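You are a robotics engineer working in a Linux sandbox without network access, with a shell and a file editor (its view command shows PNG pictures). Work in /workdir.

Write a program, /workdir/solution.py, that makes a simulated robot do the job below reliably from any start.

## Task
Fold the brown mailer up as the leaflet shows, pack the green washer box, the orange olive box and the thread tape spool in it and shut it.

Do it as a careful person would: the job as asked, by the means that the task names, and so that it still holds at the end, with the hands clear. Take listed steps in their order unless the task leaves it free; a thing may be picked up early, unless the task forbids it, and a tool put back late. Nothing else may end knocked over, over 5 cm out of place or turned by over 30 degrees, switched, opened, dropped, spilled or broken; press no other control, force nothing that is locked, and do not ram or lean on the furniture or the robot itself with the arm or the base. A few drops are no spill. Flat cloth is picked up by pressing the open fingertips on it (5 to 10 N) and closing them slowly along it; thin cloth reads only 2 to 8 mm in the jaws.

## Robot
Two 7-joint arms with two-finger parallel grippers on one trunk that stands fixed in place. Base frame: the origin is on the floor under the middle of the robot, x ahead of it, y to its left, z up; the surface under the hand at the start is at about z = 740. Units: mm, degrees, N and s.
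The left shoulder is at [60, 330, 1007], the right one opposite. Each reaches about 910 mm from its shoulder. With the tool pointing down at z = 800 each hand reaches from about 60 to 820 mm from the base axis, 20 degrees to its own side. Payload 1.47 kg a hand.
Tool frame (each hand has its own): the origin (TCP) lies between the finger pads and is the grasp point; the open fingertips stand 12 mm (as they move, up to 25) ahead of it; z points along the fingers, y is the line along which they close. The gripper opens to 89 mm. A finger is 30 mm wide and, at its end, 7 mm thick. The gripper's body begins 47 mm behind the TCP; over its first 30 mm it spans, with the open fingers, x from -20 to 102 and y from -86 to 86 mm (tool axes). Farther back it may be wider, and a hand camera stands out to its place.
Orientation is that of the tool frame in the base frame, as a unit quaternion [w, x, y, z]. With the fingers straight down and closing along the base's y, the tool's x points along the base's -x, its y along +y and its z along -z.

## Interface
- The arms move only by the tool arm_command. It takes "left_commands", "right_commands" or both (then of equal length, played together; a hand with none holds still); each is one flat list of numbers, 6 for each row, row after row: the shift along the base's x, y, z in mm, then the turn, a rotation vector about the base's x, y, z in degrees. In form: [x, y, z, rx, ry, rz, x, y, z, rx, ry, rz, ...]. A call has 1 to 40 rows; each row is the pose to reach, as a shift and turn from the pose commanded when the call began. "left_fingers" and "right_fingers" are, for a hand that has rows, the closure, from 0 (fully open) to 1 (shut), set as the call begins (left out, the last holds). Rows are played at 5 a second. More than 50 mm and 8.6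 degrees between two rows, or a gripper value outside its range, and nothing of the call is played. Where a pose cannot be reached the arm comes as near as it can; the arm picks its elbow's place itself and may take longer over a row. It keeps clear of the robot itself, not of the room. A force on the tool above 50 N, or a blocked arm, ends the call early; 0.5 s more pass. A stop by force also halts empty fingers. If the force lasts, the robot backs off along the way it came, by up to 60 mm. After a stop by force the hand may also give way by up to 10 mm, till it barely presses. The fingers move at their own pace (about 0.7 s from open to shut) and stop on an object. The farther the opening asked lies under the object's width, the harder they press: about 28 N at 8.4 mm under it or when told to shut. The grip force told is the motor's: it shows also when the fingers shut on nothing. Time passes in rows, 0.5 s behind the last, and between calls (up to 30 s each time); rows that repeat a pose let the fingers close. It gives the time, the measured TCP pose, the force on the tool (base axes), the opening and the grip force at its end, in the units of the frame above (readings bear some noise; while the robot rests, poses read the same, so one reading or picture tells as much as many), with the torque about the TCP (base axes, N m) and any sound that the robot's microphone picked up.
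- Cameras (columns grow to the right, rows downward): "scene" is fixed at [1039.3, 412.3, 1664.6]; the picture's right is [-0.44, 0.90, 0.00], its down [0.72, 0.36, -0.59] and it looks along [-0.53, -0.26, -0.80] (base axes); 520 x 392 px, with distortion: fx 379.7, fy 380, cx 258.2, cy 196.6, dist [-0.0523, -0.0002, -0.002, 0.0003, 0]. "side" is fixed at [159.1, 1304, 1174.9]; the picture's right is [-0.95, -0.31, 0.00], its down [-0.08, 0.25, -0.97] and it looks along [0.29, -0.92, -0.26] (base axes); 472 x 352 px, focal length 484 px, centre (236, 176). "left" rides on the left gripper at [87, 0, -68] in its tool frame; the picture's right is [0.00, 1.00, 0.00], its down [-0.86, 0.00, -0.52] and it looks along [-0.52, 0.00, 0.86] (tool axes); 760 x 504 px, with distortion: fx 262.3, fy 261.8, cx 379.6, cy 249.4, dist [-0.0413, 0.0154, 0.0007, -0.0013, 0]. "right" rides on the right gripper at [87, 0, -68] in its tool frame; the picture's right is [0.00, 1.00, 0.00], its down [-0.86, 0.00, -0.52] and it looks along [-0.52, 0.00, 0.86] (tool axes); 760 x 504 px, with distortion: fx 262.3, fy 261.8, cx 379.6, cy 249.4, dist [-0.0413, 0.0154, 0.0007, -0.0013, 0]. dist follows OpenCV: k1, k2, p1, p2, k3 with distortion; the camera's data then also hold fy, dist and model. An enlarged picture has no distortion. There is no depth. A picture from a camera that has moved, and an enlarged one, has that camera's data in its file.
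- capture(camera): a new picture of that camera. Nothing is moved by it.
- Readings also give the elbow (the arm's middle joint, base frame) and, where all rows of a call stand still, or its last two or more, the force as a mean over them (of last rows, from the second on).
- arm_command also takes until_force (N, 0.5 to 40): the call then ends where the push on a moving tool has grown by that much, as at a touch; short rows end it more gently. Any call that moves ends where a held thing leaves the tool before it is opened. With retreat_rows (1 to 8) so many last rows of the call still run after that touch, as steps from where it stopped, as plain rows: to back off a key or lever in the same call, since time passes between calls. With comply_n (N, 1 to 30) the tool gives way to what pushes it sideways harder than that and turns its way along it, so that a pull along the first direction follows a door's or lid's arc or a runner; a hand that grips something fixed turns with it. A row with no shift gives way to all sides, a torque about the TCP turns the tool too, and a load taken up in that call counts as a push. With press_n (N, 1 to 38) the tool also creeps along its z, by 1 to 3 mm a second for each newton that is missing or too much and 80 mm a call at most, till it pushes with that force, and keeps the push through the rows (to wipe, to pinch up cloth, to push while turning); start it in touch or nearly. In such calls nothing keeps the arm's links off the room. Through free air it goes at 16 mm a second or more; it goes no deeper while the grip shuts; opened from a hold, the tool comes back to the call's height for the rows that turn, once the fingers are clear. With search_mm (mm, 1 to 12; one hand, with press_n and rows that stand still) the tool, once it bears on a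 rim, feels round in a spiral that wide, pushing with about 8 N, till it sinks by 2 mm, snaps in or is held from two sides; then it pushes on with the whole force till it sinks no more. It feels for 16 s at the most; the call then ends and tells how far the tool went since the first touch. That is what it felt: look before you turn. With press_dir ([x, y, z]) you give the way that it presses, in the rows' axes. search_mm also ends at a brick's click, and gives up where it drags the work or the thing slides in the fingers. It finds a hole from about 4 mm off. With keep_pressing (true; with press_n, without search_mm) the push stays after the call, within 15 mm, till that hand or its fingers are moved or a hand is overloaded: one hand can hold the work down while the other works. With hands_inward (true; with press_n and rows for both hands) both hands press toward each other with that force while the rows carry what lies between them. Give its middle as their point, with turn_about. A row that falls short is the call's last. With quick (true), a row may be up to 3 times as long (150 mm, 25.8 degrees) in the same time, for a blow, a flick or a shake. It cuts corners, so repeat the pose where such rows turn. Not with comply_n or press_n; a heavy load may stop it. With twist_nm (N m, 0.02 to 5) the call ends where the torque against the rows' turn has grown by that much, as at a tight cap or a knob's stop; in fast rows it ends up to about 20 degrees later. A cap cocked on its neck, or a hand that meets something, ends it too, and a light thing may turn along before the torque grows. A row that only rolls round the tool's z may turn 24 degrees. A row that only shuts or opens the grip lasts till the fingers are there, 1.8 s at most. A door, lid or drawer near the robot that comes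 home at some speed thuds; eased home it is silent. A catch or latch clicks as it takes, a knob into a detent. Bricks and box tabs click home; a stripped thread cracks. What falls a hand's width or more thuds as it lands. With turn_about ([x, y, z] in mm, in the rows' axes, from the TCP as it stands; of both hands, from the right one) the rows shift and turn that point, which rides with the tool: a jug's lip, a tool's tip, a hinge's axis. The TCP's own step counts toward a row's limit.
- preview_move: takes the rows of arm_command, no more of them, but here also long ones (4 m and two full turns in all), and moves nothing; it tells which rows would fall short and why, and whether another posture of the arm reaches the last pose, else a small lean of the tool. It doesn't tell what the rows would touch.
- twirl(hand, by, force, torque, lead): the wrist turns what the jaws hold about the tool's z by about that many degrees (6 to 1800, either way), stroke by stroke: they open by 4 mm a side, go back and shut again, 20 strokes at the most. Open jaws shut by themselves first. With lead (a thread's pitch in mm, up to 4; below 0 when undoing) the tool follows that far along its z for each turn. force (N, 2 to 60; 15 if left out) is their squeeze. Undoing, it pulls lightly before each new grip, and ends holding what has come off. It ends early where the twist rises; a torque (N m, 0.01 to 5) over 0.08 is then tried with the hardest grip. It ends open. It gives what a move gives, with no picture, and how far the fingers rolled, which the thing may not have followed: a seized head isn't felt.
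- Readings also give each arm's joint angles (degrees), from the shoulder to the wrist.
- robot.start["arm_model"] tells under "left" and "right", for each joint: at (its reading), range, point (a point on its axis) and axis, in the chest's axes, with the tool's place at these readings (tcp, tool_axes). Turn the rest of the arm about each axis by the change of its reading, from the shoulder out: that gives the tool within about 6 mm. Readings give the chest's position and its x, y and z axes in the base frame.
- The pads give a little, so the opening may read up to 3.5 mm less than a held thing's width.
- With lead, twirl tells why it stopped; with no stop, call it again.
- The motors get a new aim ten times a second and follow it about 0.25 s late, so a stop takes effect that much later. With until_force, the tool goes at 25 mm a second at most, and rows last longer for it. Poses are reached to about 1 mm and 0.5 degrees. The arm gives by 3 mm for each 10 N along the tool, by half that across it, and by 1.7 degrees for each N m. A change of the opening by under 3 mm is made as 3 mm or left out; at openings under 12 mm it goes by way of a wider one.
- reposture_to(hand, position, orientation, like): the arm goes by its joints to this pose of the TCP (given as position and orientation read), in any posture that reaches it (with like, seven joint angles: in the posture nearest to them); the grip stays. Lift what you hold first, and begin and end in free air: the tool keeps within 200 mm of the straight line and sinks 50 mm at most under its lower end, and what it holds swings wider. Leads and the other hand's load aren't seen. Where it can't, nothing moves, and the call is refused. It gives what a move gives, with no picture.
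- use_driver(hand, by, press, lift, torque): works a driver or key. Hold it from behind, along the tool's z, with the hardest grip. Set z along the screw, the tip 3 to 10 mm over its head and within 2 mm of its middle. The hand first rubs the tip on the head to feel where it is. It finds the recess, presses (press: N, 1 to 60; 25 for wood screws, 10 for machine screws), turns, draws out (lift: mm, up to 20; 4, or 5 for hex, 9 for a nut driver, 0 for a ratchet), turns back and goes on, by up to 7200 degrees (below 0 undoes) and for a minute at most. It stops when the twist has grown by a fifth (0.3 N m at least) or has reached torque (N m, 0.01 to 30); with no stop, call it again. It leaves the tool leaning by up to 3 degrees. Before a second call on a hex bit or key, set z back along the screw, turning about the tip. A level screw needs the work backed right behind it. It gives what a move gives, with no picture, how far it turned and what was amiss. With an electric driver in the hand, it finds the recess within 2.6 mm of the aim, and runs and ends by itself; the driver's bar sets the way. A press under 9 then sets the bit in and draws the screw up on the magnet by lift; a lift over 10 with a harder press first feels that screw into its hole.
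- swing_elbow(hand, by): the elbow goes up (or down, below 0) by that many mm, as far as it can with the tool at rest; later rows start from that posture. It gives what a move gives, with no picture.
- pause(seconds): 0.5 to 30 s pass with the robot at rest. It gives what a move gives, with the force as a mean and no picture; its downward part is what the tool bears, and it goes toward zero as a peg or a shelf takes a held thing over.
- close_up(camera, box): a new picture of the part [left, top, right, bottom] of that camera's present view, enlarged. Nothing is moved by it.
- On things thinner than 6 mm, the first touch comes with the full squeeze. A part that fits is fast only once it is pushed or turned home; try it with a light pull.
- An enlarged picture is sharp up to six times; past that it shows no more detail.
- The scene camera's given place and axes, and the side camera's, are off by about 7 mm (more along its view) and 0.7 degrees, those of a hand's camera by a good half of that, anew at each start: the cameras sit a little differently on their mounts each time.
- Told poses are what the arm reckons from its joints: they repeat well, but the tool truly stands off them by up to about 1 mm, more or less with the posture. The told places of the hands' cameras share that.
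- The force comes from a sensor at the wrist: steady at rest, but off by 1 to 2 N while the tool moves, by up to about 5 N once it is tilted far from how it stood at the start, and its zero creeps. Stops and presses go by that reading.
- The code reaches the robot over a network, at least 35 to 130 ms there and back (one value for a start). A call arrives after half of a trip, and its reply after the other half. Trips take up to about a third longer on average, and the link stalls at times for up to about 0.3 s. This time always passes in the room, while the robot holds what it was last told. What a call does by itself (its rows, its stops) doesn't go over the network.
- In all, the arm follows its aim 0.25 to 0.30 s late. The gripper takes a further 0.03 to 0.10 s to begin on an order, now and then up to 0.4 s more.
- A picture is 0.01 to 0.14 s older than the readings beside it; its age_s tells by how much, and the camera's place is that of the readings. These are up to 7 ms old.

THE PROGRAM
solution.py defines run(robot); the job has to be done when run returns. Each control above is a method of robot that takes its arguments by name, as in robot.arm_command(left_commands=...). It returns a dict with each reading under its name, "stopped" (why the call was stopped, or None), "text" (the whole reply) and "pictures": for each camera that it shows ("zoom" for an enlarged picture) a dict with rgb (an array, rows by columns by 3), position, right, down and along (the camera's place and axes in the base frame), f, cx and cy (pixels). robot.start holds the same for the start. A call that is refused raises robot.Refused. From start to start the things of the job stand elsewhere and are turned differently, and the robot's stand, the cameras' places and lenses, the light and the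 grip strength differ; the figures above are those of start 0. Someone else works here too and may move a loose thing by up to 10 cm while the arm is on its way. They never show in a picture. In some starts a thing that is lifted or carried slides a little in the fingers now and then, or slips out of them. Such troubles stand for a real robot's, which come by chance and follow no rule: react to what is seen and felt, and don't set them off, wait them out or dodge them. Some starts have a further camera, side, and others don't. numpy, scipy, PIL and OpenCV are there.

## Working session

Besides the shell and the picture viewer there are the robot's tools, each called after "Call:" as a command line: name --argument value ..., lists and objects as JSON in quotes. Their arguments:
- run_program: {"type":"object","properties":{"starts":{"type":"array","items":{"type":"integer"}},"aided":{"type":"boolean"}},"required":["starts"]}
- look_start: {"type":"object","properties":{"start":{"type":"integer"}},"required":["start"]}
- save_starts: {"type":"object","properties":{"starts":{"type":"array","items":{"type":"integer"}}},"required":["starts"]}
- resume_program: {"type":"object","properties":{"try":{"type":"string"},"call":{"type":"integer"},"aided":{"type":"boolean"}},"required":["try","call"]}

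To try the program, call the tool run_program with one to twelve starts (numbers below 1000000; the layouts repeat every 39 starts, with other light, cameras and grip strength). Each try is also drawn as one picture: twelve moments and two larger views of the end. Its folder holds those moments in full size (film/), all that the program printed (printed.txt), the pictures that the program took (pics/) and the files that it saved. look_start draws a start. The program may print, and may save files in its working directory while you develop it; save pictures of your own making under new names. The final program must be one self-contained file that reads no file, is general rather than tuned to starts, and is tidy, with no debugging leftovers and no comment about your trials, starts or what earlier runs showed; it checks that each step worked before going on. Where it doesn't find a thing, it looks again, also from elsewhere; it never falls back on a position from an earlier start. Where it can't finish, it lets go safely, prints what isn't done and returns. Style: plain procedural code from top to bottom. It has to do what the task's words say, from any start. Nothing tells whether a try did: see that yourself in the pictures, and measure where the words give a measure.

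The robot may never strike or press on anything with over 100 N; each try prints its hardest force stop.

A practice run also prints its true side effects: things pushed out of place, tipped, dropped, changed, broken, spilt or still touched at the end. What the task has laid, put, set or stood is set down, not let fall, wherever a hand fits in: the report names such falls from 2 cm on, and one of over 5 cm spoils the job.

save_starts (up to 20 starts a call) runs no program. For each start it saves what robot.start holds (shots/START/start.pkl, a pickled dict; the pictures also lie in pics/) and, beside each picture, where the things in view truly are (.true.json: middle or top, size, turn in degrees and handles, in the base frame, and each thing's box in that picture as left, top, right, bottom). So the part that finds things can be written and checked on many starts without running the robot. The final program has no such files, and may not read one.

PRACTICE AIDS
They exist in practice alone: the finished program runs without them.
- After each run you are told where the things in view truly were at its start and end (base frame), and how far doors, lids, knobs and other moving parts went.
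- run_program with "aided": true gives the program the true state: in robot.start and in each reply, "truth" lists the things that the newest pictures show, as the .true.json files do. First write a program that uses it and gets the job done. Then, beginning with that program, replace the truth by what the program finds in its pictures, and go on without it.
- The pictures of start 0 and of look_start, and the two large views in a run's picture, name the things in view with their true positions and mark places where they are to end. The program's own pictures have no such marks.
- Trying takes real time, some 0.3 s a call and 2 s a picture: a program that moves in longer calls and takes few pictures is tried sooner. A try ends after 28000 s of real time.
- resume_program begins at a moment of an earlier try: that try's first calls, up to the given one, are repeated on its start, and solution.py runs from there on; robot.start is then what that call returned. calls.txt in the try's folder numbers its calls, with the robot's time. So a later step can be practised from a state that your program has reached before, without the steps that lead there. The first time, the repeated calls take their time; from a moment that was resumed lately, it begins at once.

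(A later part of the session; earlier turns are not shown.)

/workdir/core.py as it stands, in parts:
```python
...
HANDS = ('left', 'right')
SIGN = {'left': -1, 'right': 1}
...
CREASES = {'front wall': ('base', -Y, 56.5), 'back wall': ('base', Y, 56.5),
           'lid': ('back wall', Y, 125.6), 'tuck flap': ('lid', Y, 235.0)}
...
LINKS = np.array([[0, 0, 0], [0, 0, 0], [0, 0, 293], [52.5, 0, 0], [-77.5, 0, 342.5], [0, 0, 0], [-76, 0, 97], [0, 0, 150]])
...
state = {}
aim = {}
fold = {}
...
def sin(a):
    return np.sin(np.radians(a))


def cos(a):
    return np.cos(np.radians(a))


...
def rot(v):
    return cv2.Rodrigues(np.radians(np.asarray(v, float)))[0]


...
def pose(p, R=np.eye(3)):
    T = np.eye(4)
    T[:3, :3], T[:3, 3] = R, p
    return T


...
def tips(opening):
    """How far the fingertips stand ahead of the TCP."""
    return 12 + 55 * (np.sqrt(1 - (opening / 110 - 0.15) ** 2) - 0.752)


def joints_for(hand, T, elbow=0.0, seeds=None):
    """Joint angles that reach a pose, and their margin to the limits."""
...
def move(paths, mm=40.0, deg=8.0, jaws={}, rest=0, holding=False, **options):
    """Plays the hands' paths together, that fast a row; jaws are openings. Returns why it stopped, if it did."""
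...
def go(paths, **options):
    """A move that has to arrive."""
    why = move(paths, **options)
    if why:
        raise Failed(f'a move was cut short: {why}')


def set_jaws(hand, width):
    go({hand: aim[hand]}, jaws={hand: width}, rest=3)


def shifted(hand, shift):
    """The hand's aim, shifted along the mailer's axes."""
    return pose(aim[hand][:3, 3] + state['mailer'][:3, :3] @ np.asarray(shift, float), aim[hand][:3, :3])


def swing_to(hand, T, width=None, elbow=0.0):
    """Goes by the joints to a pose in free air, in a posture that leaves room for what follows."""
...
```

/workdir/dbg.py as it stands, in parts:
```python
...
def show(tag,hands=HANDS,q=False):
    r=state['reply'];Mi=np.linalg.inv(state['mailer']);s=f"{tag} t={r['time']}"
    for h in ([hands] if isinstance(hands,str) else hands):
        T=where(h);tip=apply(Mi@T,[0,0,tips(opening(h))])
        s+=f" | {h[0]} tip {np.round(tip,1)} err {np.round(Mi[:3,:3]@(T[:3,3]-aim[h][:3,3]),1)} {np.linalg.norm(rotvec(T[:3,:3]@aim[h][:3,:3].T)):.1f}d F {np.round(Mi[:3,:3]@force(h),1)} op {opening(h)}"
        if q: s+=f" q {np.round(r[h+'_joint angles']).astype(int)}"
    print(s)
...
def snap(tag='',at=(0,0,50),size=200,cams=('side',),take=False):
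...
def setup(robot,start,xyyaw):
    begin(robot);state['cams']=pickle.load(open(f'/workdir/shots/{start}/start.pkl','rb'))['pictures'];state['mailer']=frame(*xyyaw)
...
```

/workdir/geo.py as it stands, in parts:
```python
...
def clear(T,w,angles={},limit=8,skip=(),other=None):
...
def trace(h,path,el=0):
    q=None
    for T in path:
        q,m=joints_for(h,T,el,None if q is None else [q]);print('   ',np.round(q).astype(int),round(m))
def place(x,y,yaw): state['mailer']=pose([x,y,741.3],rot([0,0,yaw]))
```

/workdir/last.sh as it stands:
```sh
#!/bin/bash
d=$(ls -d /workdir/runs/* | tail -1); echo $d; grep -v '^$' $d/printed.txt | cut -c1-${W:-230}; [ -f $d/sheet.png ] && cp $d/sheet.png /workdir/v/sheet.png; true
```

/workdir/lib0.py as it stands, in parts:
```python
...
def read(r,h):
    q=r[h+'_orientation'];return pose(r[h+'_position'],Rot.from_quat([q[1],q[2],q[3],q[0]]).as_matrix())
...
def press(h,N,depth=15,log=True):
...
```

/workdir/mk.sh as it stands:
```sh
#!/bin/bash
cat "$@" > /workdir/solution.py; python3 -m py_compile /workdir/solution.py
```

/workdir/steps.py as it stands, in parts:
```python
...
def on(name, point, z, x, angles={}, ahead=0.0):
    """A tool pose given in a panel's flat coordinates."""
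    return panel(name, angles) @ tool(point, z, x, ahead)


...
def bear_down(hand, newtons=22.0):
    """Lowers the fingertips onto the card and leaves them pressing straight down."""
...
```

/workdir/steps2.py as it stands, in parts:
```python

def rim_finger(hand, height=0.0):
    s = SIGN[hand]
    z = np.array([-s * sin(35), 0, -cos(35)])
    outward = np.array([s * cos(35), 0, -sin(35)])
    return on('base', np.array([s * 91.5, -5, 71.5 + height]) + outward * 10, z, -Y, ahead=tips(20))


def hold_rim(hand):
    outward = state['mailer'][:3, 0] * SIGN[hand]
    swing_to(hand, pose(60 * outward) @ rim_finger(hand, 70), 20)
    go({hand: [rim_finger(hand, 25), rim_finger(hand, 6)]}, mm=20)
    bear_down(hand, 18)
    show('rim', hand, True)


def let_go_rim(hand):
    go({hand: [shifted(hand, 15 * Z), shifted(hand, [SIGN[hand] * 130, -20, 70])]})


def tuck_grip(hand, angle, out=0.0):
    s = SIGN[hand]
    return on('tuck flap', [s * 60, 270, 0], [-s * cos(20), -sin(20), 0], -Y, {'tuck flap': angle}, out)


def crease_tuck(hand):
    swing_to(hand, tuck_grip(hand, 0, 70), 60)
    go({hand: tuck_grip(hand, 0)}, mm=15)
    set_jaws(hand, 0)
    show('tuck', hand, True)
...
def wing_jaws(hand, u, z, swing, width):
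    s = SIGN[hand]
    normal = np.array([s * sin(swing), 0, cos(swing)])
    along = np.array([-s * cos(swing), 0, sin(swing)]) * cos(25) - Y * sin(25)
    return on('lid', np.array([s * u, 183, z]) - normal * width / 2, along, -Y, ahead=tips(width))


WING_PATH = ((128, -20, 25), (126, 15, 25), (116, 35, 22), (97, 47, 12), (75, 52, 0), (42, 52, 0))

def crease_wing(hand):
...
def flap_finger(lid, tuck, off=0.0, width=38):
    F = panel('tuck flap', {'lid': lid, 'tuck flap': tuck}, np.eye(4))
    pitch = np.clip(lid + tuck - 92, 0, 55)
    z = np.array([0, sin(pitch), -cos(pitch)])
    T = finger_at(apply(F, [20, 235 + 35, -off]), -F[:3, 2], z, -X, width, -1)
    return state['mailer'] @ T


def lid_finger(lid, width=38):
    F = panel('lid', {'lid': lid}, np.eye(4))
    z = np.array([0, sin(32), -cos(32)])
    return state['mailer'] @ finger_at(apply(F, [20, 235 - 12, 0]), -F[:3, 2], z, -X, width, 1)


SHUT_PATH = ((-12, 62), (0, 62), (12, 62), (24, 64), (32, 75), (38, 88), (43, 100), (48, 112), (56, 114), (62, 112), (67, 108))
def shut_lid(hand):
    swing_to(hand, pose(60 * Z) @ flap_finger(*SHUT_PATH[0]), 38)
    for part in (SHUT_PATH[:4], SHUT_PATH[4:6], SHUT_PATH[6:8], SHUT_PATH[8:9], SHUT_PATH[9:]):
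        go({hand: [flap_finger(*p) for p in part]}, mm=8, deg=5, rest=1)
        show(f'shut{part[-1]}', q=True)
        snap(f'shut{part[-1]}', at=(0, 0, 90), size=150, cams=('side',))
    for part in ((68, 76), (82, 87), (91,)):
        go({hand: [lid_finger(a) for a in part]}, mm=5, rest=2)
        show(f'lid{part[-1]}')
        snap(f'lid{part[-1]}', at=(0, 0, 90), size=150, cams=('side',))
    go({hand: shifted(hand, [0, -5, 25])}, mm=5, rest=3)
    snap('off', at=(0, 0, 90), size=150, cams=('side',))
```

```bash
cd /workdir; W=200 ./last.sh | tail -70
```

```text
/workdir/runs/027_start16
rim t=339.2 | r tip [100.7  -4.7  62.5] err [-1.6  3.7  9. ] 1.0d F [ 0.4 -0.1 17.1] op 22.3 q [ 10   3  10 145  63  38 144]
tuck t=347.2 | l tip [-36.2  91.1 200.6] err [ 0.1 -0.7 -0.2] 0.1d F [ 0.3  0.  -0.7] op 2.9 q [  4  14   4 122  78  73  61]
tuck112 t=352.9 | l tip [-36.3  59.  172.6] err [ 0.1 -0.4  1. ] 0.3d F [ 0.9 -0.6  2.6] op 2.9 q [  4  15   4 147 118  83 -83]
tuck112   ANG frwa=89 Lwato=81 li=-12 Rbaea=90 Rfrea=90 Rinwa=98 Rouwa=90 Rwato=82 tufl=111 ([421.0, 1.0, 741.0], -89.0, 0)
sweep t=367.4 | l tip [-105.7   66.4  126.5] err [-1.3 -0.3  0.3] 0.3d F [-1.7  2.  -1. ] op 61.9 q [ -4  34   4 106  56  90  50]
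sweep   ANG Lbaea=90 Linwa=98 Lliwi=22 Louwa=90 Lwato=81 Rbaea=90 Rfrea=90 Rinwa=98 Rouwa=90 Rwato=82 ([421.0, 1.0, 745.0], -88.0, 3)
sweep t=370.1 | l tip [-41.9  51.9 129.8] err [ 0.1 -0.5 -0. ] 0.2d F [-1.1 -0.1 -0.2] op 61.9 q [  3  16   7 129  78  66  53]
sweep   ANG Lbaea=90 Lliwi=140 Lwato=81 li=-4 Rbaea=90 Rfrea=90 Rinwa=98 Rouwa=90 Rwato=82 tufl=59 ([421.0, 1.0, 745.0], -89.0, 2)
hem t=373.9 | l tip [-42.2  66.8 126.1] err [-0.3 -0.6 -0.1] 0.5d F [ 0.2 -0.9  0.3] op 15.1
hem   ANG Lbaea=90 Lliwi=170 Lwato=81 li=-10 Rbaea=90 Rfrea=90 Rinwa=97 Rouwa=90 Rwato=82 tufl=59 ([421.0, 1.0, 741.0], -88.0, 0)
wing   ANG bawa=89 frwa=90 Lliwi=93 li=-4 Rbaea=90 Rfrea=90 Rinwa=97 Rouwa=90 Rwato=82 tufl=59 ([421.0, 1.0, 742.0], -88.0, 0)
rim t=392.8 | l tip [-99.6  -4.5  63.4] err [1.  3.2 9.1] 1.2d F [-0.2 -0.6 16.9] op 22.3 q [ 13   1   7 147  66  36 145]
sweep t=403.9 | r tip [104.4  67.1 126.6] err [0.2 0.4 0.3] 0.3d F [ 1.3  2.4 -0.3] op 61.6 q [ -2  35   2 103  56  92  50]
sweep   ANG Lbaea=90 Lfrea=90 Linwa=97 Lliwi=93 Louwa=90 Lwato=82 Rbaea=90 Rinwa=97 Rliwi=22 Rouwa=90 Rwato=82 ([420.0, 1.0, 744.0], -89.0, 1)
sweep t=407.8 | r tip [ 44.3  53.4 131.6] err [1.5 0.9 1.5] 0.1d F [3.7 0.1 3.4] op 65.5 q [  4  18   5 127  76  68  54]
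sweep   ANG Lbaea=90 Lfrea=90 Linwa=89 Lliwi=114 Louwa=90 Lwato=92 li=8 Rbaea=90 Rinwa=97 Rliwi=74 Rwato=82 ([421.0, 2.0, 757.0], -88.0, 10)
hem t=412.6 | r tip [ 42.6  69.3 126.9] err [0.5 1.8 0.9] 0.2d F [2.  3.1 1.2] op 14.4
hem   ANG Lbaea=90 Lfrea=90 Linwa=86 Lliwi=122 Louwa=90 Lwato=94 Rbaea=90 Rinwa=97 Rliwi=39 Rouwa=90 Rwato=82 ([420.0, 4.0, 763.0], -89.0, 14)
   !! ['stopped in row 4 (left hand): the held thing left the tool; the commanded pose is now the measured one']
wing   ANG bawa=91 frwa=90 Lbaea=90 Lfrea=90 Linwa=86 Lliwi=96 Louwa=90 Lwato=94 Rliwi=38 tufl=59 ([387.0, -11.0, 760.0], -108.0, 12)
ready   ANG bawa=91 frwa=90 Lbaea=90 Lfrea=90 Linwa=86 Lliwi=96 Louwa=90 Lwato=94 Rliwi=38 tufl=59 ([387.0, -11.0, 760.0], -109.0, 12)
shut(24, 64) t=433.5 | l tip [-100.9   -3.2   63.1] err [-0.2  4.5  9. ] 0.9d F [ 0.6 -1.   4.5] op 19.6 q [ 13   1   7 147  66  36 145] | r tip [ 19.8   6.1 174.8] err [-0.1  0.2  0.4] 0.3d F [1.  1.
shut(24, 64)   ANG bawa=91 frwa=90 Lbaea=90 Lfrea=90 Linwa=86 Lliwi=93 Louwa=90 Lwato=94 li=18 Rliwi=37 tufl=58 ([373.0, -5.0, 752.0], -117.0, 7)
shut(38, 88) t=437.2 | l tip [-100.5   -2.4   63.6] err [0.1 5.2 9.4] 1.0d F [1.1 0.4 4.3] op 19.9 q [ 13   1   7 146  66  36 145] | r tip [ 14.6 -16.6 158.3] err [-5.  -0.   6.6] 0.9d F [-3.9  1.1 10
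shut(38, 88)   ANG bawa=91 frwa=90 Lbaea=90 Lfrea=90 Linwa=86 Lliwi=93 Louwa=90 Lwato=94 li=17 Rliwi=36 tufl=64 ([347.0, 15.0, 741.0], -137.0, 0)
   !! ['stops so far: 1, the hardest at 69 N', 'stopped in row 6 (right hand): the force on the tool passed its limit at 69 N (the readings are from after the stop); the commanded pose is now the me']
FAILED a move was cut short: stopped in row 6 (right hand): the force on the tool passed its limit at 69 N (the readings are from after the stop); the commanded pose is now the measured one
end t=440.3 | l tip [-100.8   -2.    64. ] err [-0.2  5.6  9.9] 1.0d F [0.6 0.5 0.6] op 19.2 q [ 13   1   7 146  66  36 145] | r tip [  3.  -26.5 166.2] err [0. 0. 0.] 0.0d F [ 2.7 -0.3  6.6] op 37.6 
failed   ANG bawa=91 frwa=90 Lbaea=90 Lfrea=90 Linwa=86 Lliwi=93 Louwa=90 Lwato=94 li=26 Rliwi=31 tufl=86 ([347.0, 15.0, 741.0], -137.0, 0)
```

View /workdir/v/sheet.png

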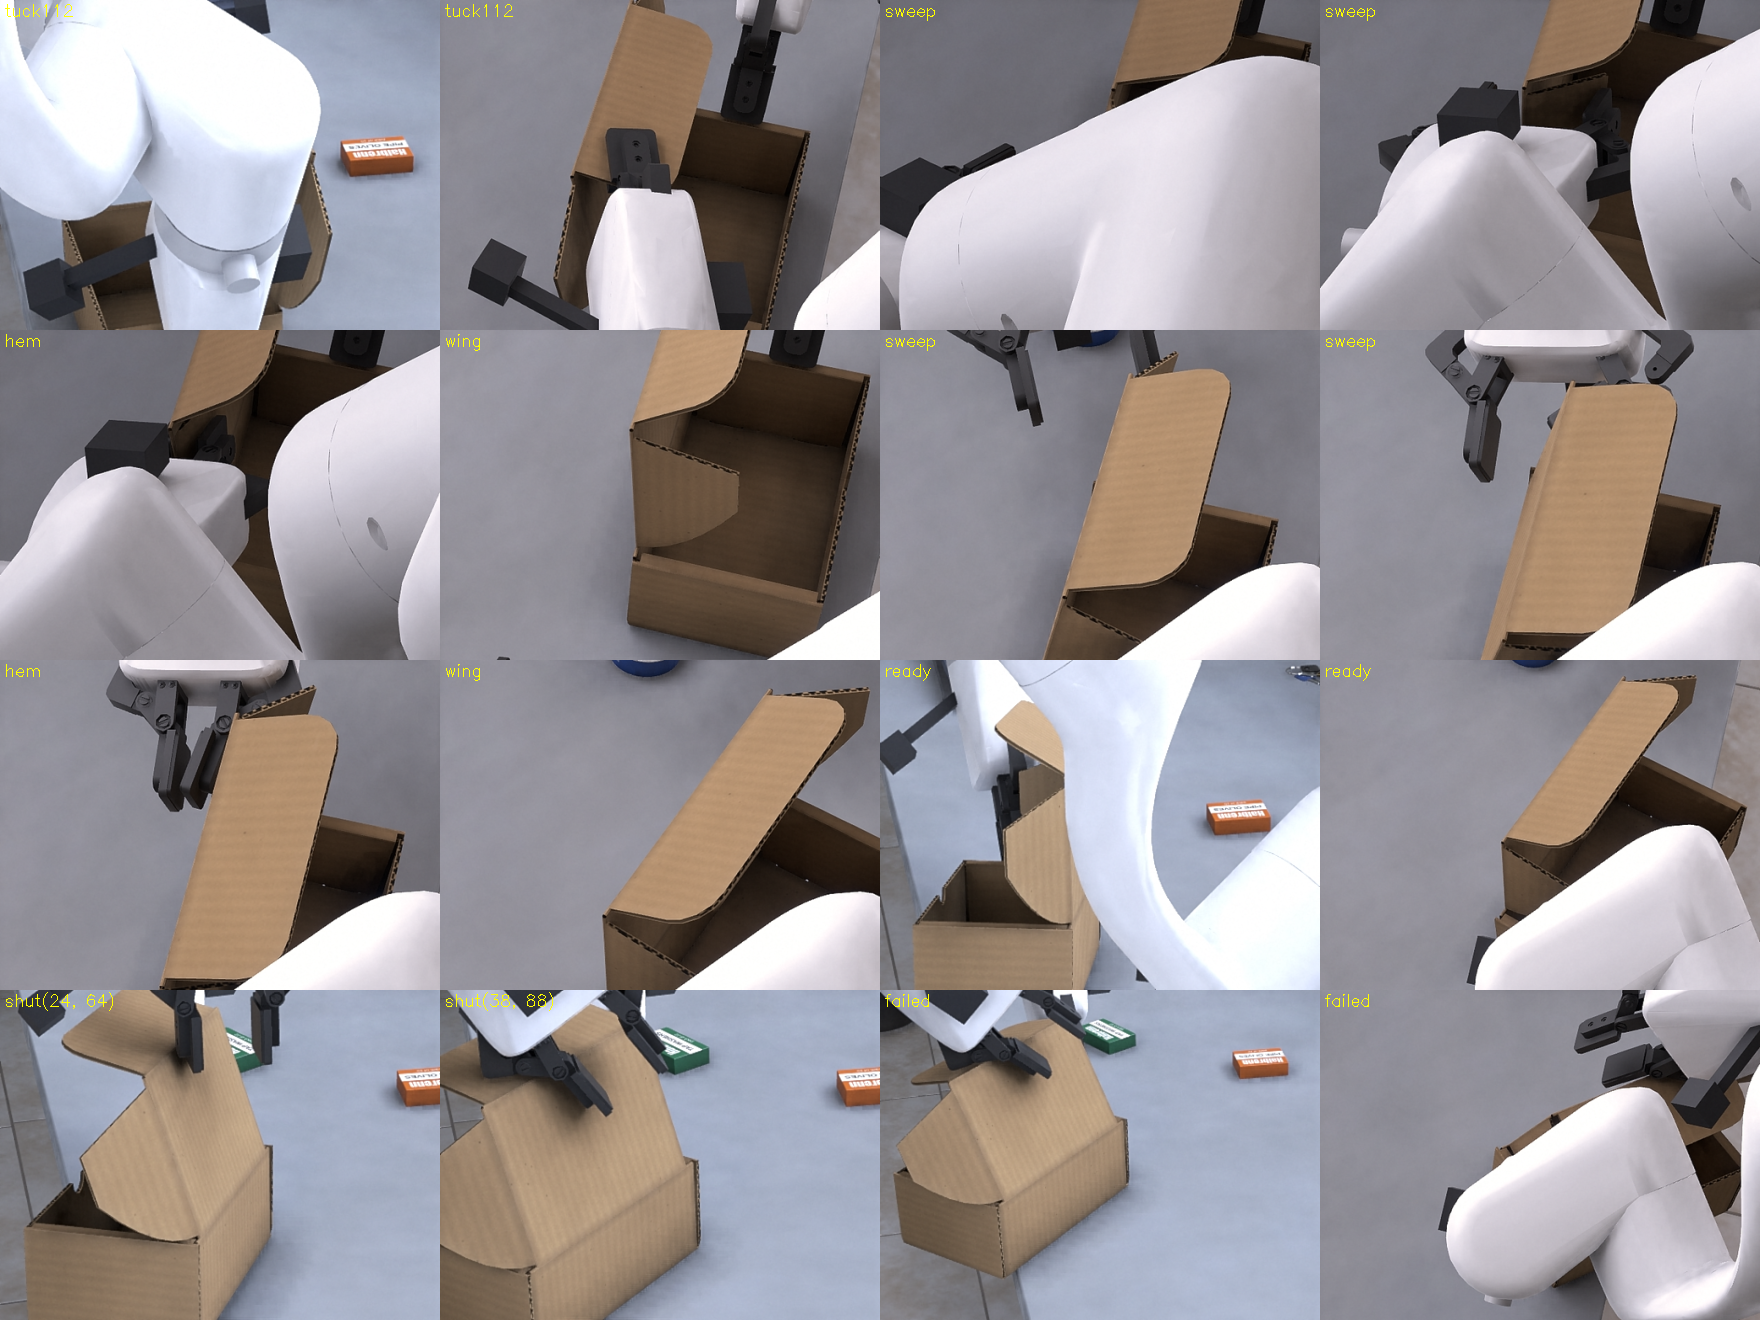

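```bash
cd /workdir
python3 - <<'EOF'
s=open('steps2.py').read()
s=s.replace("outward * 10, z, -Y, ahead","outward * 10, z, Y, ahead").replace("[s * 91.5, -5, 71.5","[s * 91, -15, 71.5").replace("bear_down(hand, 18)","bear_down(hand, 26)")
s=s.replace("np.array([s * u, 183, z])","np.array([s * u, 175, z])").replace("((128, -20, 25), (126, 15, 25), (116, 35, 22),","((134, -20, 25), (131, 15, 25), (119, 37, 22),")
s=s.replace("[20, 235 + 35","[-15, 235 + 35").replace("[20, 235 - 12","[-15, 235 - 12")
s+='''

def wall_grip(hand, out=0.0):
    return on('base', [SIGN[hand] * 90, -20, 27], [0, sin(15), -cos(15)], -Y, ahead=tips(9) + out)


def hold_wall(hand):
    outward = state['mailer'][:3, 0] * SIGN[hand]
    swing_to(hand, pose(90 * outward) @ wall_grip(hand, 110), 34)
    go({hand: [wall_grip(hand, 80), wall_grip(hand, 50), wall_grip(hand)]}, mm=20)
    set_jaws(hand, 0)
    show('wall', hand, True)


def let_go_wall(hand):
    outward = state['mailer'][:3, 0] * SIGN[hand]
    set_jaws(hand, 30)
    go({hand: [wall_grip(hand, 70), pose(110 * outward) @ wall_grip(hand, 110)]}, mm=25)
'''
open('steps2.py','w').write(s)
EOF
cat > k3.py <<'EOF'
exec(open('geo.py').read());exec(open('steps2.py').read())
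fold.update({n:0 for n in CREASES});place(420,0,-89)
fold.update({n:90 for n in CREASES if 'lid' not in n and 'tuck' not in n});fold.update({'back wall':88,'lid':5,'tuck flap':60,'left lid wing':92,'right lid wing':92})
for h in HANDS:
    print('wall',h,clear(wall_grip(h),34),'/',clear(wall_grip(h,60),34,limit=15));trace(h,[wall_grip(h,110),wall_grip(h)])
print(clear(rim_finger('left'),20,{'lid':-10}))
for p in SHUT_PATH[::2]: print(p,clear(flap_finger(*p),38,{'lid':p[0],'tuck flap':p[1]},skip=('lid','tuck flap'),other=(rim_finger('left'),20),limit=15))
print(clear(lid_finger(90),38,{'lid':90,'tuck flap':90},other=(rim_finger('left'),20),limit=15))
EOF
python3 k3.py
cat > e7.py <<'EOF'
def exp(robot):
    setup(robot,16,(420,0,-89))
    fold.update({n:90 for n in CREASES if 'lid' not in n and 'tuck' not in n});fold.update({'back wall':88,'lid':-12})
    hold_wall('right')
    crease_tuck('left')
    crease_wing('left')
    hold_wall('left')
    let_go_wall('right')
    fold['lid']=-5
    crease_wing('right')
    let_go_wall('left')
    hold_rim('left')
    snap('ready',at=(0,40,130),size=170,cams=('side','scene'))
    if abs(state['T']['brown mailer']['yaw']+89)>4: return
    shut_lid('right')
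EOF
./mk.sh core.py steps.py steps2.py dbg.py e7.py
```

```text
wall left plug|left lid wing:0 / finger-|front wall:14 plug|tuck flap:14
    [  42  -17    0  150  -17   37 -124] 31
    [  36    4    0  150  -32   17 -113] 31
wall right plug|right lid wing:0 / finger+|front wall:14 plug|tuck flap:14
    [  42  -17    0  150  -16   37 -127] 31
    [  35    4    0  150  -32   16 -116] 31
finger+|left front ear:6 finger+|left outer wall:3 finger+|left wall top:1 finger+|left inner wall:4
(-12, 62) 
(12, 62) 
(32, 75) 
(43, 100) 
(56, 114) 
(67, 108) finger-|front wall:9
finger-|front wall:14 finger+|lid:0 finger+|tuck flap:8
```

```bash
cd /workdir; sed -i 's/\[SIGN\[hand\] \* 90, -20, 27\], \[0, sin(15), -cos(15)\]/[SIGN[hand] * 90, -15, 28], [0, sin(22), -cos(22)]/' steps2.py; python3 k3.py | head -6; ./mk.sh core.py steps.py steps2.py dbg.py e7.py
```

```text
wall left plug|left lid wing:6 / finger-|front wall:10
    [  45  -20    0  155  -30   33 -111] 26
    [ 35   4   0 150 -58  15 -89] 31
wall right plug|right lid wing:6 / finger+|front wall:10
    [  44  -21    0  156  -29   32 -114] 25
    [ 34   4   0 150 -59  14 -91] 31
```

Call:
resume_program --try "026_start16" --call 171 --aided true

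```text
start 16: the program ran to its end; ended at 459 s after 71 calls; force stops 1, the hardest at 57 N; side effects: spares mailer lid is still touched; spares mailer flap is still touched; spares mailer left dust is still touched; picture: runs/028_start16/film.png
truly, at the start (base frame, mm): brown mailer middle [484.0, 11.0, 741.0], turned -81.0 degrees; green washer box middle [501.0, 378.0, 748.0], turned 117.0 degrees; brown mailer inside top [488.0, 11.0, 743.0], turned -81.0 degrees; orange olive box middle [654.0, 259.0, 748.0], turned 175.0 degrees; thread tape spool middle [534.0, -312.0, 748.0], turned 70.0 degrees; brown mailer right front ear middle [414.0, -118.0, 741.0], turned to -0.0 degrees (shut 90.0, open 0.0); brown mailer front wall middle [394.0, -4.0, 741.0], turned to 0.0 degrees (shut 90.0, open 0.0); brown mailer right outer wall middle [505.0, -116.0, 741.0], turned to -0.0 degrees (shut 90.0, open 0.0); brown mailer left inner wall middle [451.0, 211.0, 741.0], turned to 0.0 degrees (shut 90.0, open 0.0); brown mailer left wall top middle [457.0, 174.0, 741.0], turned to 0.0 degrees (shut 90.0, open 0.0); brown mailer right wall top middle [511.0, -153.0, 741.0], turned to 0.0 degrees (shut 90.0, open 0.0); brown mailer left outer wall middle [463.0, 137.0, 741.0], turned to -0.0 degrees (shut 90.0, open 0.0); brown mailer left front ear middle [376.0, 109.0, 741.0], turned to -0.0 degrees (shut 90.0, open 0.0); brown mailer right inner wall middle [517.0, -190.0, 741.0], turned to 0.0 degrees (shut 90.0, open 0.0); brown mailer left back ear middle [553.0, 139.0, 741.0], turned to 0.0 degrees (shut 90.0, open 0.0); brown mailer right back ear middle [591.0, -88.0, 741.0], turned to 0.0 degrees (shut 90.0, open 0.0)
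truly, at the end (base frame, mm): brown mailer middle [375.0, -52.0, 742.0], turned -104.0 degrees; green washer box middle [501.0, 378.0, 748.0], turned 117.0 degrees; brown mailer inside top [379.0, -53.0, 743.0], turned -104.0 degrees; orange olive box middle [654.0, 259.0, 748.0], turned 175.0 degrees; thread tape spool middle [534.0, -312.0, 748.0], turned 70.0 degrees; brown mailer left lid wing middle [407.0, 29.0, 853.0], turned to 79.0 degrees (shut 90.0, open 0.0); brown mailer tuck flap middle [360.0, -49.0, 914.0], turned to 67.1 degrees (shut 90.0, open 0.0); brown mailer left wall top middle [396.0, 36.0, 810.0], turned to 95.0 degrees (shut 90.0, open 0.0); brown mailer left outer wall middle [397.0, 39.0, 776.0], turned to 89.4 degrees (shut 90.0, open 0.0); brown mailer left front ear middle [365.0, 43.0, 775.0], turned to 89.5 degrees (shut 90.0, open 0.0); brown mailer lid middle [409.0, -61.0, 862.0], turned to 20.0 degrees (shut 90.0, open 0.0); brown mailer left inner wall middle [395.0, 32.0, 776.0], turned to 84.4 degrees (shut 90.0, open 0.0); brown mailer front wall middle [320.0, -39.0, 776.0], turned to 89.6 degrees (shut 90.0, open 0.0); brown mailer back wall middle [429.0, -65.0, 776.0], turned to 91.1 degrees (shut 90.0, open 0.0); brown mailer right lid wing middle [367.0, -148.0, 854.0], turned to 58.9 degrees (shut 90.0, open 0.0); brown mailer right wall top middle [354.0, -140.0, 810.0], turned to 95.1 degrees (shut 90.0, open 0.0)
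truly, parts that move: brown mailer right front ear turns from 90 (shut) to 0 (open) degrees: -0 at the start, -0 to 90 on the way, 89.5 at the end; brown mailer front wall turns from 90 (shut) to 0 (open) degrees: 0 at the start, 0 to 89.6 on the way, 89.6 at the end; brown mailer right outer wall turns from 90 (shut) to 0 (open) degrees: -0 at the start, -0 to 90.3 on the way, 89.6 at the end; brown mailer left inner wall turns from 90 (shut) to 0 (open) degrees: 0 at the start, 0 to 98.3 on the way, 84.4 at the end; brown mailer left wall top turns from 90 (shut) to 0 (open) degrees: 0 at the start, 0 to 95 on the way, 95 at the end; brown mailer right wall top turns from 90 (shut) to 0 (open) degrees: 0 at the start, 0 to 95.1 on the way, 95.1 at the end; brown mailer left outer wall turns from 90 (shut) to 0 (open) degrees: -0 at the start, -0 to 90.3 on the way, 89.4 at the end; brown mailer left front ear turns from 90 (shut) to 0 (open) degrees: -0 at the start, -0 to 89.9 on the way, 89.5 at the end
```

```bash
cd /workdir; W=260 ./last.sh | tail -70
```

```text
/workdir/runs/028_start16
wall t=335.1 | r tip [ 90.6 -14.6  28.4] err [0.6 0.5 0.4] 0.2d F [-0.3 -0.4  0.6] op 9.6 q [ 21   4  12 150 -60  14 -91]
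tuck t=342.8 | l tip [-36.1  91.5 200.8] err [ 0.2 -0.2  0. ] 0.3d F [ 0.4  0.1 -0.8] op 2.9 q [  3  15   4 122  78  73  61]
tuck112 t=348.5 | l tip [-35.8  59.5 172.7] err [0.5 0.2 1.1] 0.3d F [ 1.3 -0.5  2.7] op 2.9 q [  3  15   5 147 118  83 -82]
tuck112   ANG frwa=89 Lwato=81 li=-12 Rbaea=90 Rfrea=90 Rinwa=98 Rouwa=90 Rwato=82 tufl=111 ([421.0, 0.0, 742.0], -89.0, 0)
sweep t=362.6 | l tip [-108.4   62.7  118.8] err [-1.  -0.1 -0.2] 0.3d F [-1.8  2.  -1.3] op 61.9 q [ -4  34   4 107  56  90  49]
sweep   ANG frwa=89 Lbaea=90 Lliwi=29 Louwa=90 Lwato=81 Rbaea=90 Rfrea=90 Rinwa=98 Rouwa=90 Rwato=82 ([419.0, 0.0, 744.0], -88.0, 1)
sweep t=365.5 | l tip [-42.1  49.6 122.4] err [-0.1 -0.8  0.2] 0.2d F [-0.2 -0.3 -0.2] op 61.9 q [  2  17   8 129  78  66  52]
sweep   ANG frwa=89 Lbaea=90 Lliwi=130 Lwato=82 li=-11 Rbaea=90 Rfrea=90 Rinwa=98 Rouwa=90 Rwato=82 tufl=59 ([421.0, 0.0, 742.0], -89.0, 0)
hem t=369.2 | l tip [-42.   65.1 118.2] err [-0.  -0.4 -0.2] 0.3d F [ 0.5 -0.7  0.1] op 12.8
hem   ANG frwa=89 Lbaea=90 Lliwi=168 Lwato=82 li=-13 Rbaea=90 Rfrea=90 Rinwa=98 Rouwa=90 Rwato=82 tufl=59 ([421.0, -1.0, 742.0], -89.0, 0)
wing   ANG bawa=90 frwa=89 Lliwi=91 Lwato=82 li=-11 Rbaea=90 Rfrea=90 Rinwa=98 Rouwa=90 Rwato=82 ([420.0, 0.0, 742.0], -89.0, 0)
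wall t=385.4 | l tip [-89.9 -15.   27.8] err [ 0.1  0.  -0.2] 0.2d F [ 0.3 -0.  -0.2] op 9.6 q [ 24   4  10 150 -60  15 -88]
sweep t=399.4 | r tip [108.1  56.9 119. ] err [ 0.7  0.1 -0.1] 0.2d F [ 1.5  2.4 -0.4] op 62.4 q [ -2  31   3 109  56  87  43]
sweep   ANG frwa=90 Lbaea=90 Lfrea=90 Linwa=98 Lliwi=92 Louwa=90 Lwato=82 Rbaea=90 Rliwi=42 Rouwa=90 Rwato=82 ([419.0, 0.0, 744.0], -89.0, 1)
sweep t=402.5 | r tip [ 42.1  43.8 121. ] err [-0.1 -0.2  0.3] 0.3d F [0.6 0.1 0.8] op 62.8 q [  3  16   7 131  79  65  45]
sweep   ANG frwa=90 Lbaea=90 Lfrea=90 Linwa=98 Lliwi=91 Louwa=90 Lwato=82 li=-10 Rliwi=116 Rwato=82 tufl=59 ([421.0, 0.0, 742.0], -89.0, 0)
hem t=406.6 | r tip [ 40.8  56.2 121.3] err [-4.7 -3.4  0.8] 0.9d F [-5.5 -5.5  3.6] op 57.6
hem   ANG frwa=90 Lbaea=90 Lfrea=90 Linwa=98 Louwa=90 Lwato=82 li=-9 Rbaea=90 Rliwi=119 Rwato=82 tufl=59 ([426.0, -1.0, 742.0], -87.0, 1)
wing   ANG bawa=89 frwa=90 Lbaea=90 Lfrea=90 Linwa=98 Lliwi=91 Louwa=90 Lwato=82 li=-11 Rliwi=66 Rwato=82 ([420.0, 0.0, 742.0], -89.0, 0)
rim t=429.4 | l tip [-99.4 -14.6  62.5] err [ 1.6  3.8 11.7] 1.6d F [ 0.1 -0.9 22.2] op 23.2 q [ 17   0   4 148  67  37 -36]
ready   ANG bawa=89 frwa=90 Lbaea=90 Lfrea=90 Linwa=97 Lliwi=91 Louwa=90 Lwato=83 li=-11 Rliwi=66 Rwato=82 ([421.0, 0.0, 741.0], -89.0, 0)
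shut(24, 64) t=441.2 | l tip [-101.5  -18.8   49.9] err [-0.1 -0.2 -0.4] 0.2d F [ 0.5  0.2 -0.4] op 18.8 q [ 17   1   4 149  68  35 -37] | r tip [-15.2   6.1 175.3] err [-0.2  0.2  0.9] 0.1d F [-0.9  0.1  3. ] op 37.9 q [ 39   8   5 112  -1  60 -47]
shut(24, 64)   ANG bawa=91 frwa=90 Lbaea=90 Lfrea=90 Linwa=85 Lliwi=82 Louwa=90 Lwato=95 li=12 Rliwi=66 tufl=81 ([384.0, -55.0, 741.0], -103.0, 0)
shut(38, 88) t=445.5 | l tip [-101.5  -18.8   49.9] err [-0.1 -0.2 -0.4] 0.2d F [ 0.6  0.1 -0.3] op 18.8 q [ 17   1   4 149  68  35 -37] | r tip [-16.2 -14.5 157. ] err [-1.1  2.1  4.9] 0.6d F [-0.7  2.   7.9] op 40.0 q [ 42  -5  11 138 -50  34   2]
shut(38, 88)   ANG bawa=91 frwa=90 Lbaea=90 Lfrea=90 Linwa=86 Lliwi=82 Louwa=90 Lwato=94 li=20 Rliwi=65 tufl=114 ([384.0, -57.0, 742.0], -102.0, 0)
shut(48, 112) t=448.8 | l tip [-101.5  -18.9   50. ] err [-0.1 -0.4 -0.3] 0.3d F [ 0.5 -0.  -0.4] op 18.8 q [ 17   1   4 149  68  35 -37] | r tip [-17.8 -14.6 152.3] err [-2.7  7.  20.2] 3.1d F [ 2.6  3.9 32.9] op 42.8 q [ 44  -1  18 142 -88  48  44]
shut(48, 112)   ANG bawa=91 frwa=90 Lbaea=90 Lfrea=90 Linwa=86 Lliwi=82 Louwa=90 Lwato=94 li=21 Rliwi=63 tufl=128 ([382.0, -58.0, 742.0], -100.0, 1)
shut(56, 114) t=452.2 | l tip [-101.5  -19.    50. ] err [-0.1 -0.5 -0.3] 0.3d F [ 0.6  0.1 -0.5] op 18.8 q [ 17   1   4 149  68  35 -37] | r tip [-20.1 -19.3 146.2] err [-5.   8.5 26.6] 4.2d F [ 3.   5.9 42.8] op 58.3 q [ 45   1  19 142 -90  50  47]
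shut(56, 114)   ANG bawa=91 frwa=90 Lbaea=90 Lfrea=90 Linwa=86 Lliwi=82 Louwa=90 Lwato=94 li=21 Rliwi=62 tufl=121 ([381.0, -58.0, 743.0], -100.0, 1)
   !! ['stopped in row 5 (right hand): the held thing left the tool; the commanded pose is now the measured one']
   !! ['stops so far: 1, the hardest at 57 N', 'stopped in row 3 (right hand): the force on the tool passed its limit at 57 N (the readings are from after the stop); the commanded pose is now the me']
FAILED a move was cut short: stopped in row 3 (right hand): the force on the tool passed its limit at 57 N (the readings are from after the stop); the commanded pose is now the measured one
end t=457.4 | l tip [-101.5  -18.8   49.8] err [-0.1 -0.2 -0.5] 0.2d F [ 0.4  0.4 -0.4] op 18.8 q [ 17   1   4 149  68  35 -37] | r tip [-19.6 -17.1 144.3] err [0. 0. 0.] 0.0d F [ 3.5 -0.8 12.1] op 52.4 q [ 46   2  20 142 -91  54  49]
failed   ANG bawa=91 frwa=90 Lbaea=90 Lfrea=90 Linwa=84 Lliwi=79 Louwa=89 Lwato=95 li=20 Rliwi=59 tufl=67 ([375.0, -52.0, 742.0], -104.0, 0)
```

View /workdir/v/sheet.png

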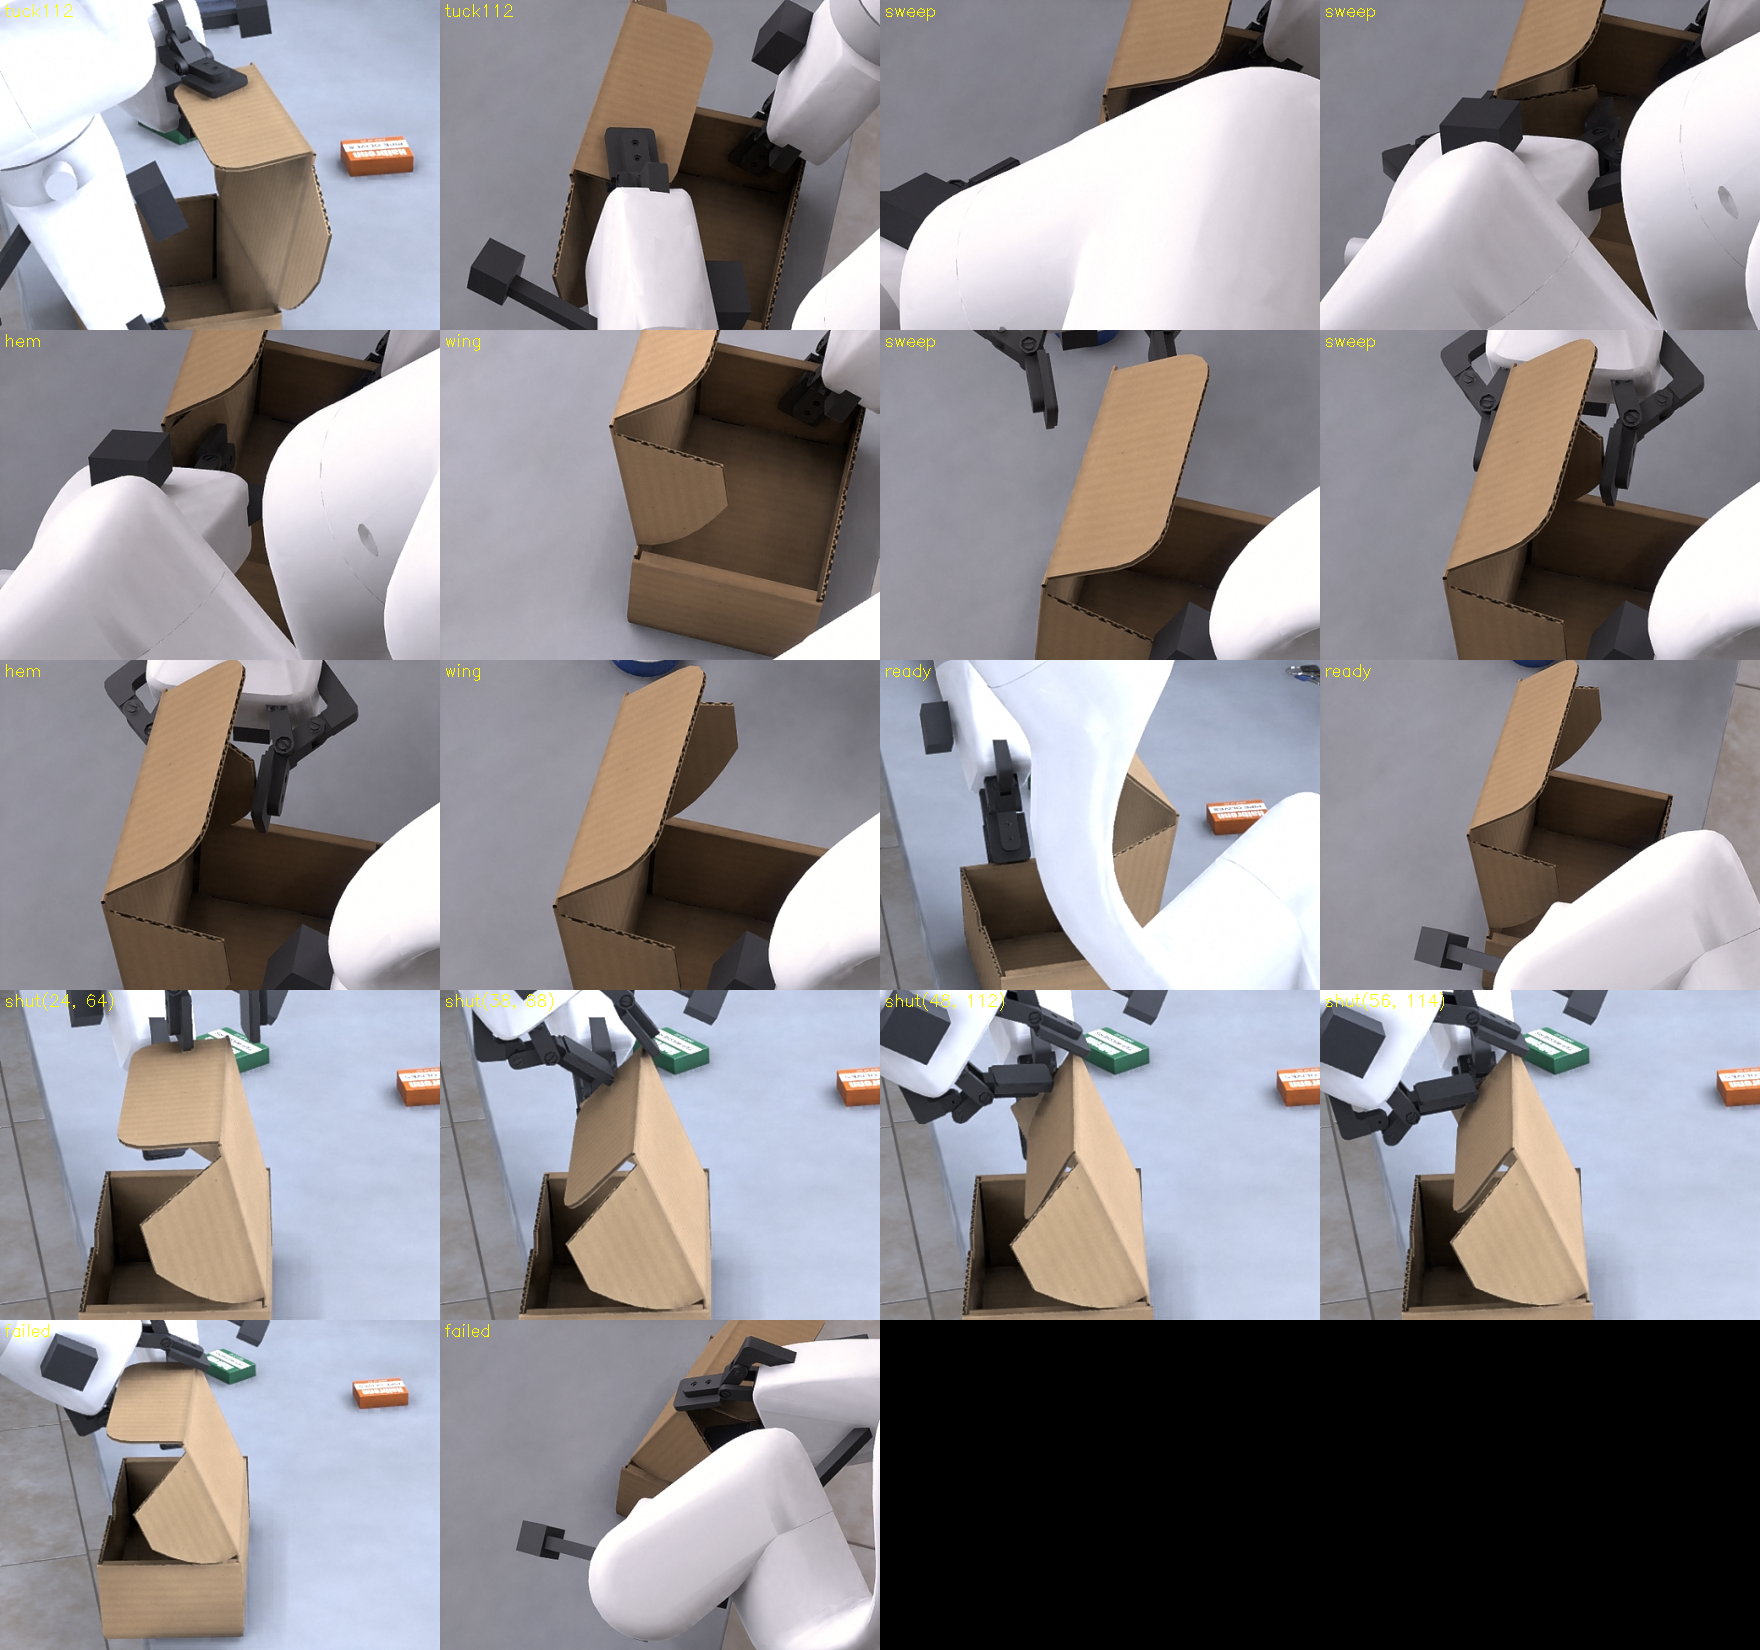

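```bash
cd /workdir
cat >> geo.py <<'EOF'
def fk(hand,q):
    p,R=np.array([60,-330.0*SIGN[hand],1007]),np.eye(3)
    for i in range(7):
        p=p+R@LINKS[i];R=R@rot((Y if i%2 else Z*SIGN[hand])*q[i])
    return pose(p+R@LINKS[7],R*[-1,-1,1])
def swingcheck(hand,A,B,w,limit=25,other=None,n=12):
    qa,qb=joints_for(hand,A)[0],joints_for(hand,B)[0]
    for t in np.linspace(0,1,n):
        c=clear(fk(hand,qa+(qb-qa)*t),w,limit=limit,other=other)
        if c: print(f'   swing {t:.2f}',c[:170])
EOF
python3 - <<'EOF'
s=open('steps2.py').read()
i=s.index('def rim_finger');j=s.index('def let_go_rim')
s=s[:i]+'''def rim_finger(hand, height=0.0):
    s = SIGN[hand]
    return on('base', [s * 102, -8, 68.3 + height], [-s * sin(18), 0, -cos(18)], s * X, ahead=tips(50))


def hold_rim(hand):
    outward = state['mailer'][:3, 0] * SIGN[hand]
    swing_to(hand, pose(100 * outward) @ rim_finger(hand, 70), 50)
    go({hand: [pose(10 * outward) @ rim_finger(hand, 25), rim_finger(hand, 6)]}, mm=20)
    bear_down(hand, 26)
    show('rim', hand, True)


def seat_walls():
    def spot(h, height):
        return on('base', [SIGN[h] * 90, -12, 71 + height], -Z, SIGN[h] * X, ahead=tips(30))

    for h in HANDS:
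        swing_to(h, pose(60 * SIGN[h] * state['mailer'][:3, 0]) @ spot(h, 70), 30)
    go({h: [spot(h, 25), spot(h, 4)] for h in HANDS}, mm=20)
    move({h: aim[h] for h in HANDS}, rest=12, press_n=22)
    show('seated')
    snap('seated', size=150)
    go({h: [spot(h, 30), pose(110 * SIGN[h] * state['mailer'][:3, 0]) @ spot(h, 90)] for h in HANDS})
    snap('seated', size=150)


'''+s[j:]
s=s.replace("(119, 37, 22), (97, 47, 12), (75, 52, 0), (42, 52, 0))","(119, 35, 22), (97, 44, 12), (72, 43, 0), (44, 36, 0))")
s=s.replace("[-15, 235 + 35","[28, 235 + 35").replace("[-15, 235 - 12","[28, 235 - 12")
s=s.replace("    swing_to(hand, pose(60 * Z) @ flap_finger(*SHUT_PATH[0]), 38)\n","    go({hand: shifted(hand, [0, 0, 170])})\n    swing_to(hand, pose(90 * Z) @ flap_finger(*SHUT_PATH[0]), 38)\n    snap('over', size=170)\n")
s=s.replace("go({hand: [flap_finger(*p) for p in part]}, mm=8, deg=5, rest=1)","go({hand: [flap_finger(*p) for p in part]}, mm=8, deg=5, rest=1, until_force=18)")
open('steps2.py','w').write(s)
EOF
cat > k3.py <<'EOF'
exec(open('geo.py').read());exec(open('steps2.py').read())
fold.update({n:0 for n in CREASES});place(420,0,-89);M=state['mailer']
fold.update({n:90 for n in CREASES if 'lid' not in n and 'tuck' not in n});fold.update({'back wall':89,'lid':-11,'tuck flap':60,'left lid wing':92,'right lid wing':92})
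print(clear(rim_finger('left'),50));trace('left',[rim_finger('left')])
for p in SHUT_PATH: print(p,clear(flap_finger(*p),38,{'lid':p[0],'tuck flap':p[1]},skip=('lid','tuck flap'),other=(rim_finger('left'),50),limit=15),'|',clear(rim_finger('left'),50,{'lid':p[0],'tuck flap':p[1]},skip=('left outer wall','left wall top','left inner wall','left front ear','left back ear')))
A=wing_jaws('right',220,40,0,62);B=pose(60*Z)@flap_finger(*SHUT_PATH[0])
print('old');swingcheck('right',A,B,62)
print('new');swingcheck('right',pose(170*Z)@A,pose(30*Z)@B,62,other=(rim_finger('left'),50))
EOF
python3 k3.py
python3 - <<'EOF'
s=open('/workdir/e7.py').read()
s=s.replace("    hold_wall('right')\n","    seat_walls()\n    hold_wall('right')\n").replace("    fold['lid']=-5\n","").replace("'back wall':88,'lid':-12","'back wall':89,'lid':-11")
s=s.replace("+89)>4: return","+89)>4: return")
open('/workdir/e7.py','w').write(s)
EOF
./mk.sh core.py steps.py steps2.py dbg.py e7.py
```

```text
finger+|left back ear:8 finger-|left front ear:5 finger+|left outer wall:2 finger-|left outer wall:2 finger+|left wall top:1 finger-|left wall top:1 finger+|left inner wall:4 finger-|left inner wall:4
    [ 28  -1   0 146  32  30  91] 35
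(-12, 62)  | 
(0, 62)  | 
(12, 62)  | finger+|left lid wing:7
(24, 64)  | finger+|left lid wing:5
(32, 75)  | finger+|left lid wing:5
(38, 88)  | finger+|left lid wing:5
(43, 100)  | finger+|left lid wing:5
(48, 112)  | finger+|left lid wing:5 finger-|left lid wing:6
(56, 114)  | finger+|left lid wing:5 finger-|left lid wing:6
(62, 112)  | finger+|left lid wing:5 finger-|left lid wing:6
(67, 108) finger-|front wall:7 | finger+|left lid wing:5 finger-|left lid wing:5
old
   swing 0.55 finger-|lid:15 finger-|tuck flap:18 finger-|right lid wing:9
   swing 0.64 finger-|lid:18 finger-|tuck flap:0 finger-|right lid wing:15
   swing 0.73 finger-|tuck flap:0
   swing 0.82 finger-|tuck flap:2
   swing 0.91 finger-|tuck flap:21
new
```

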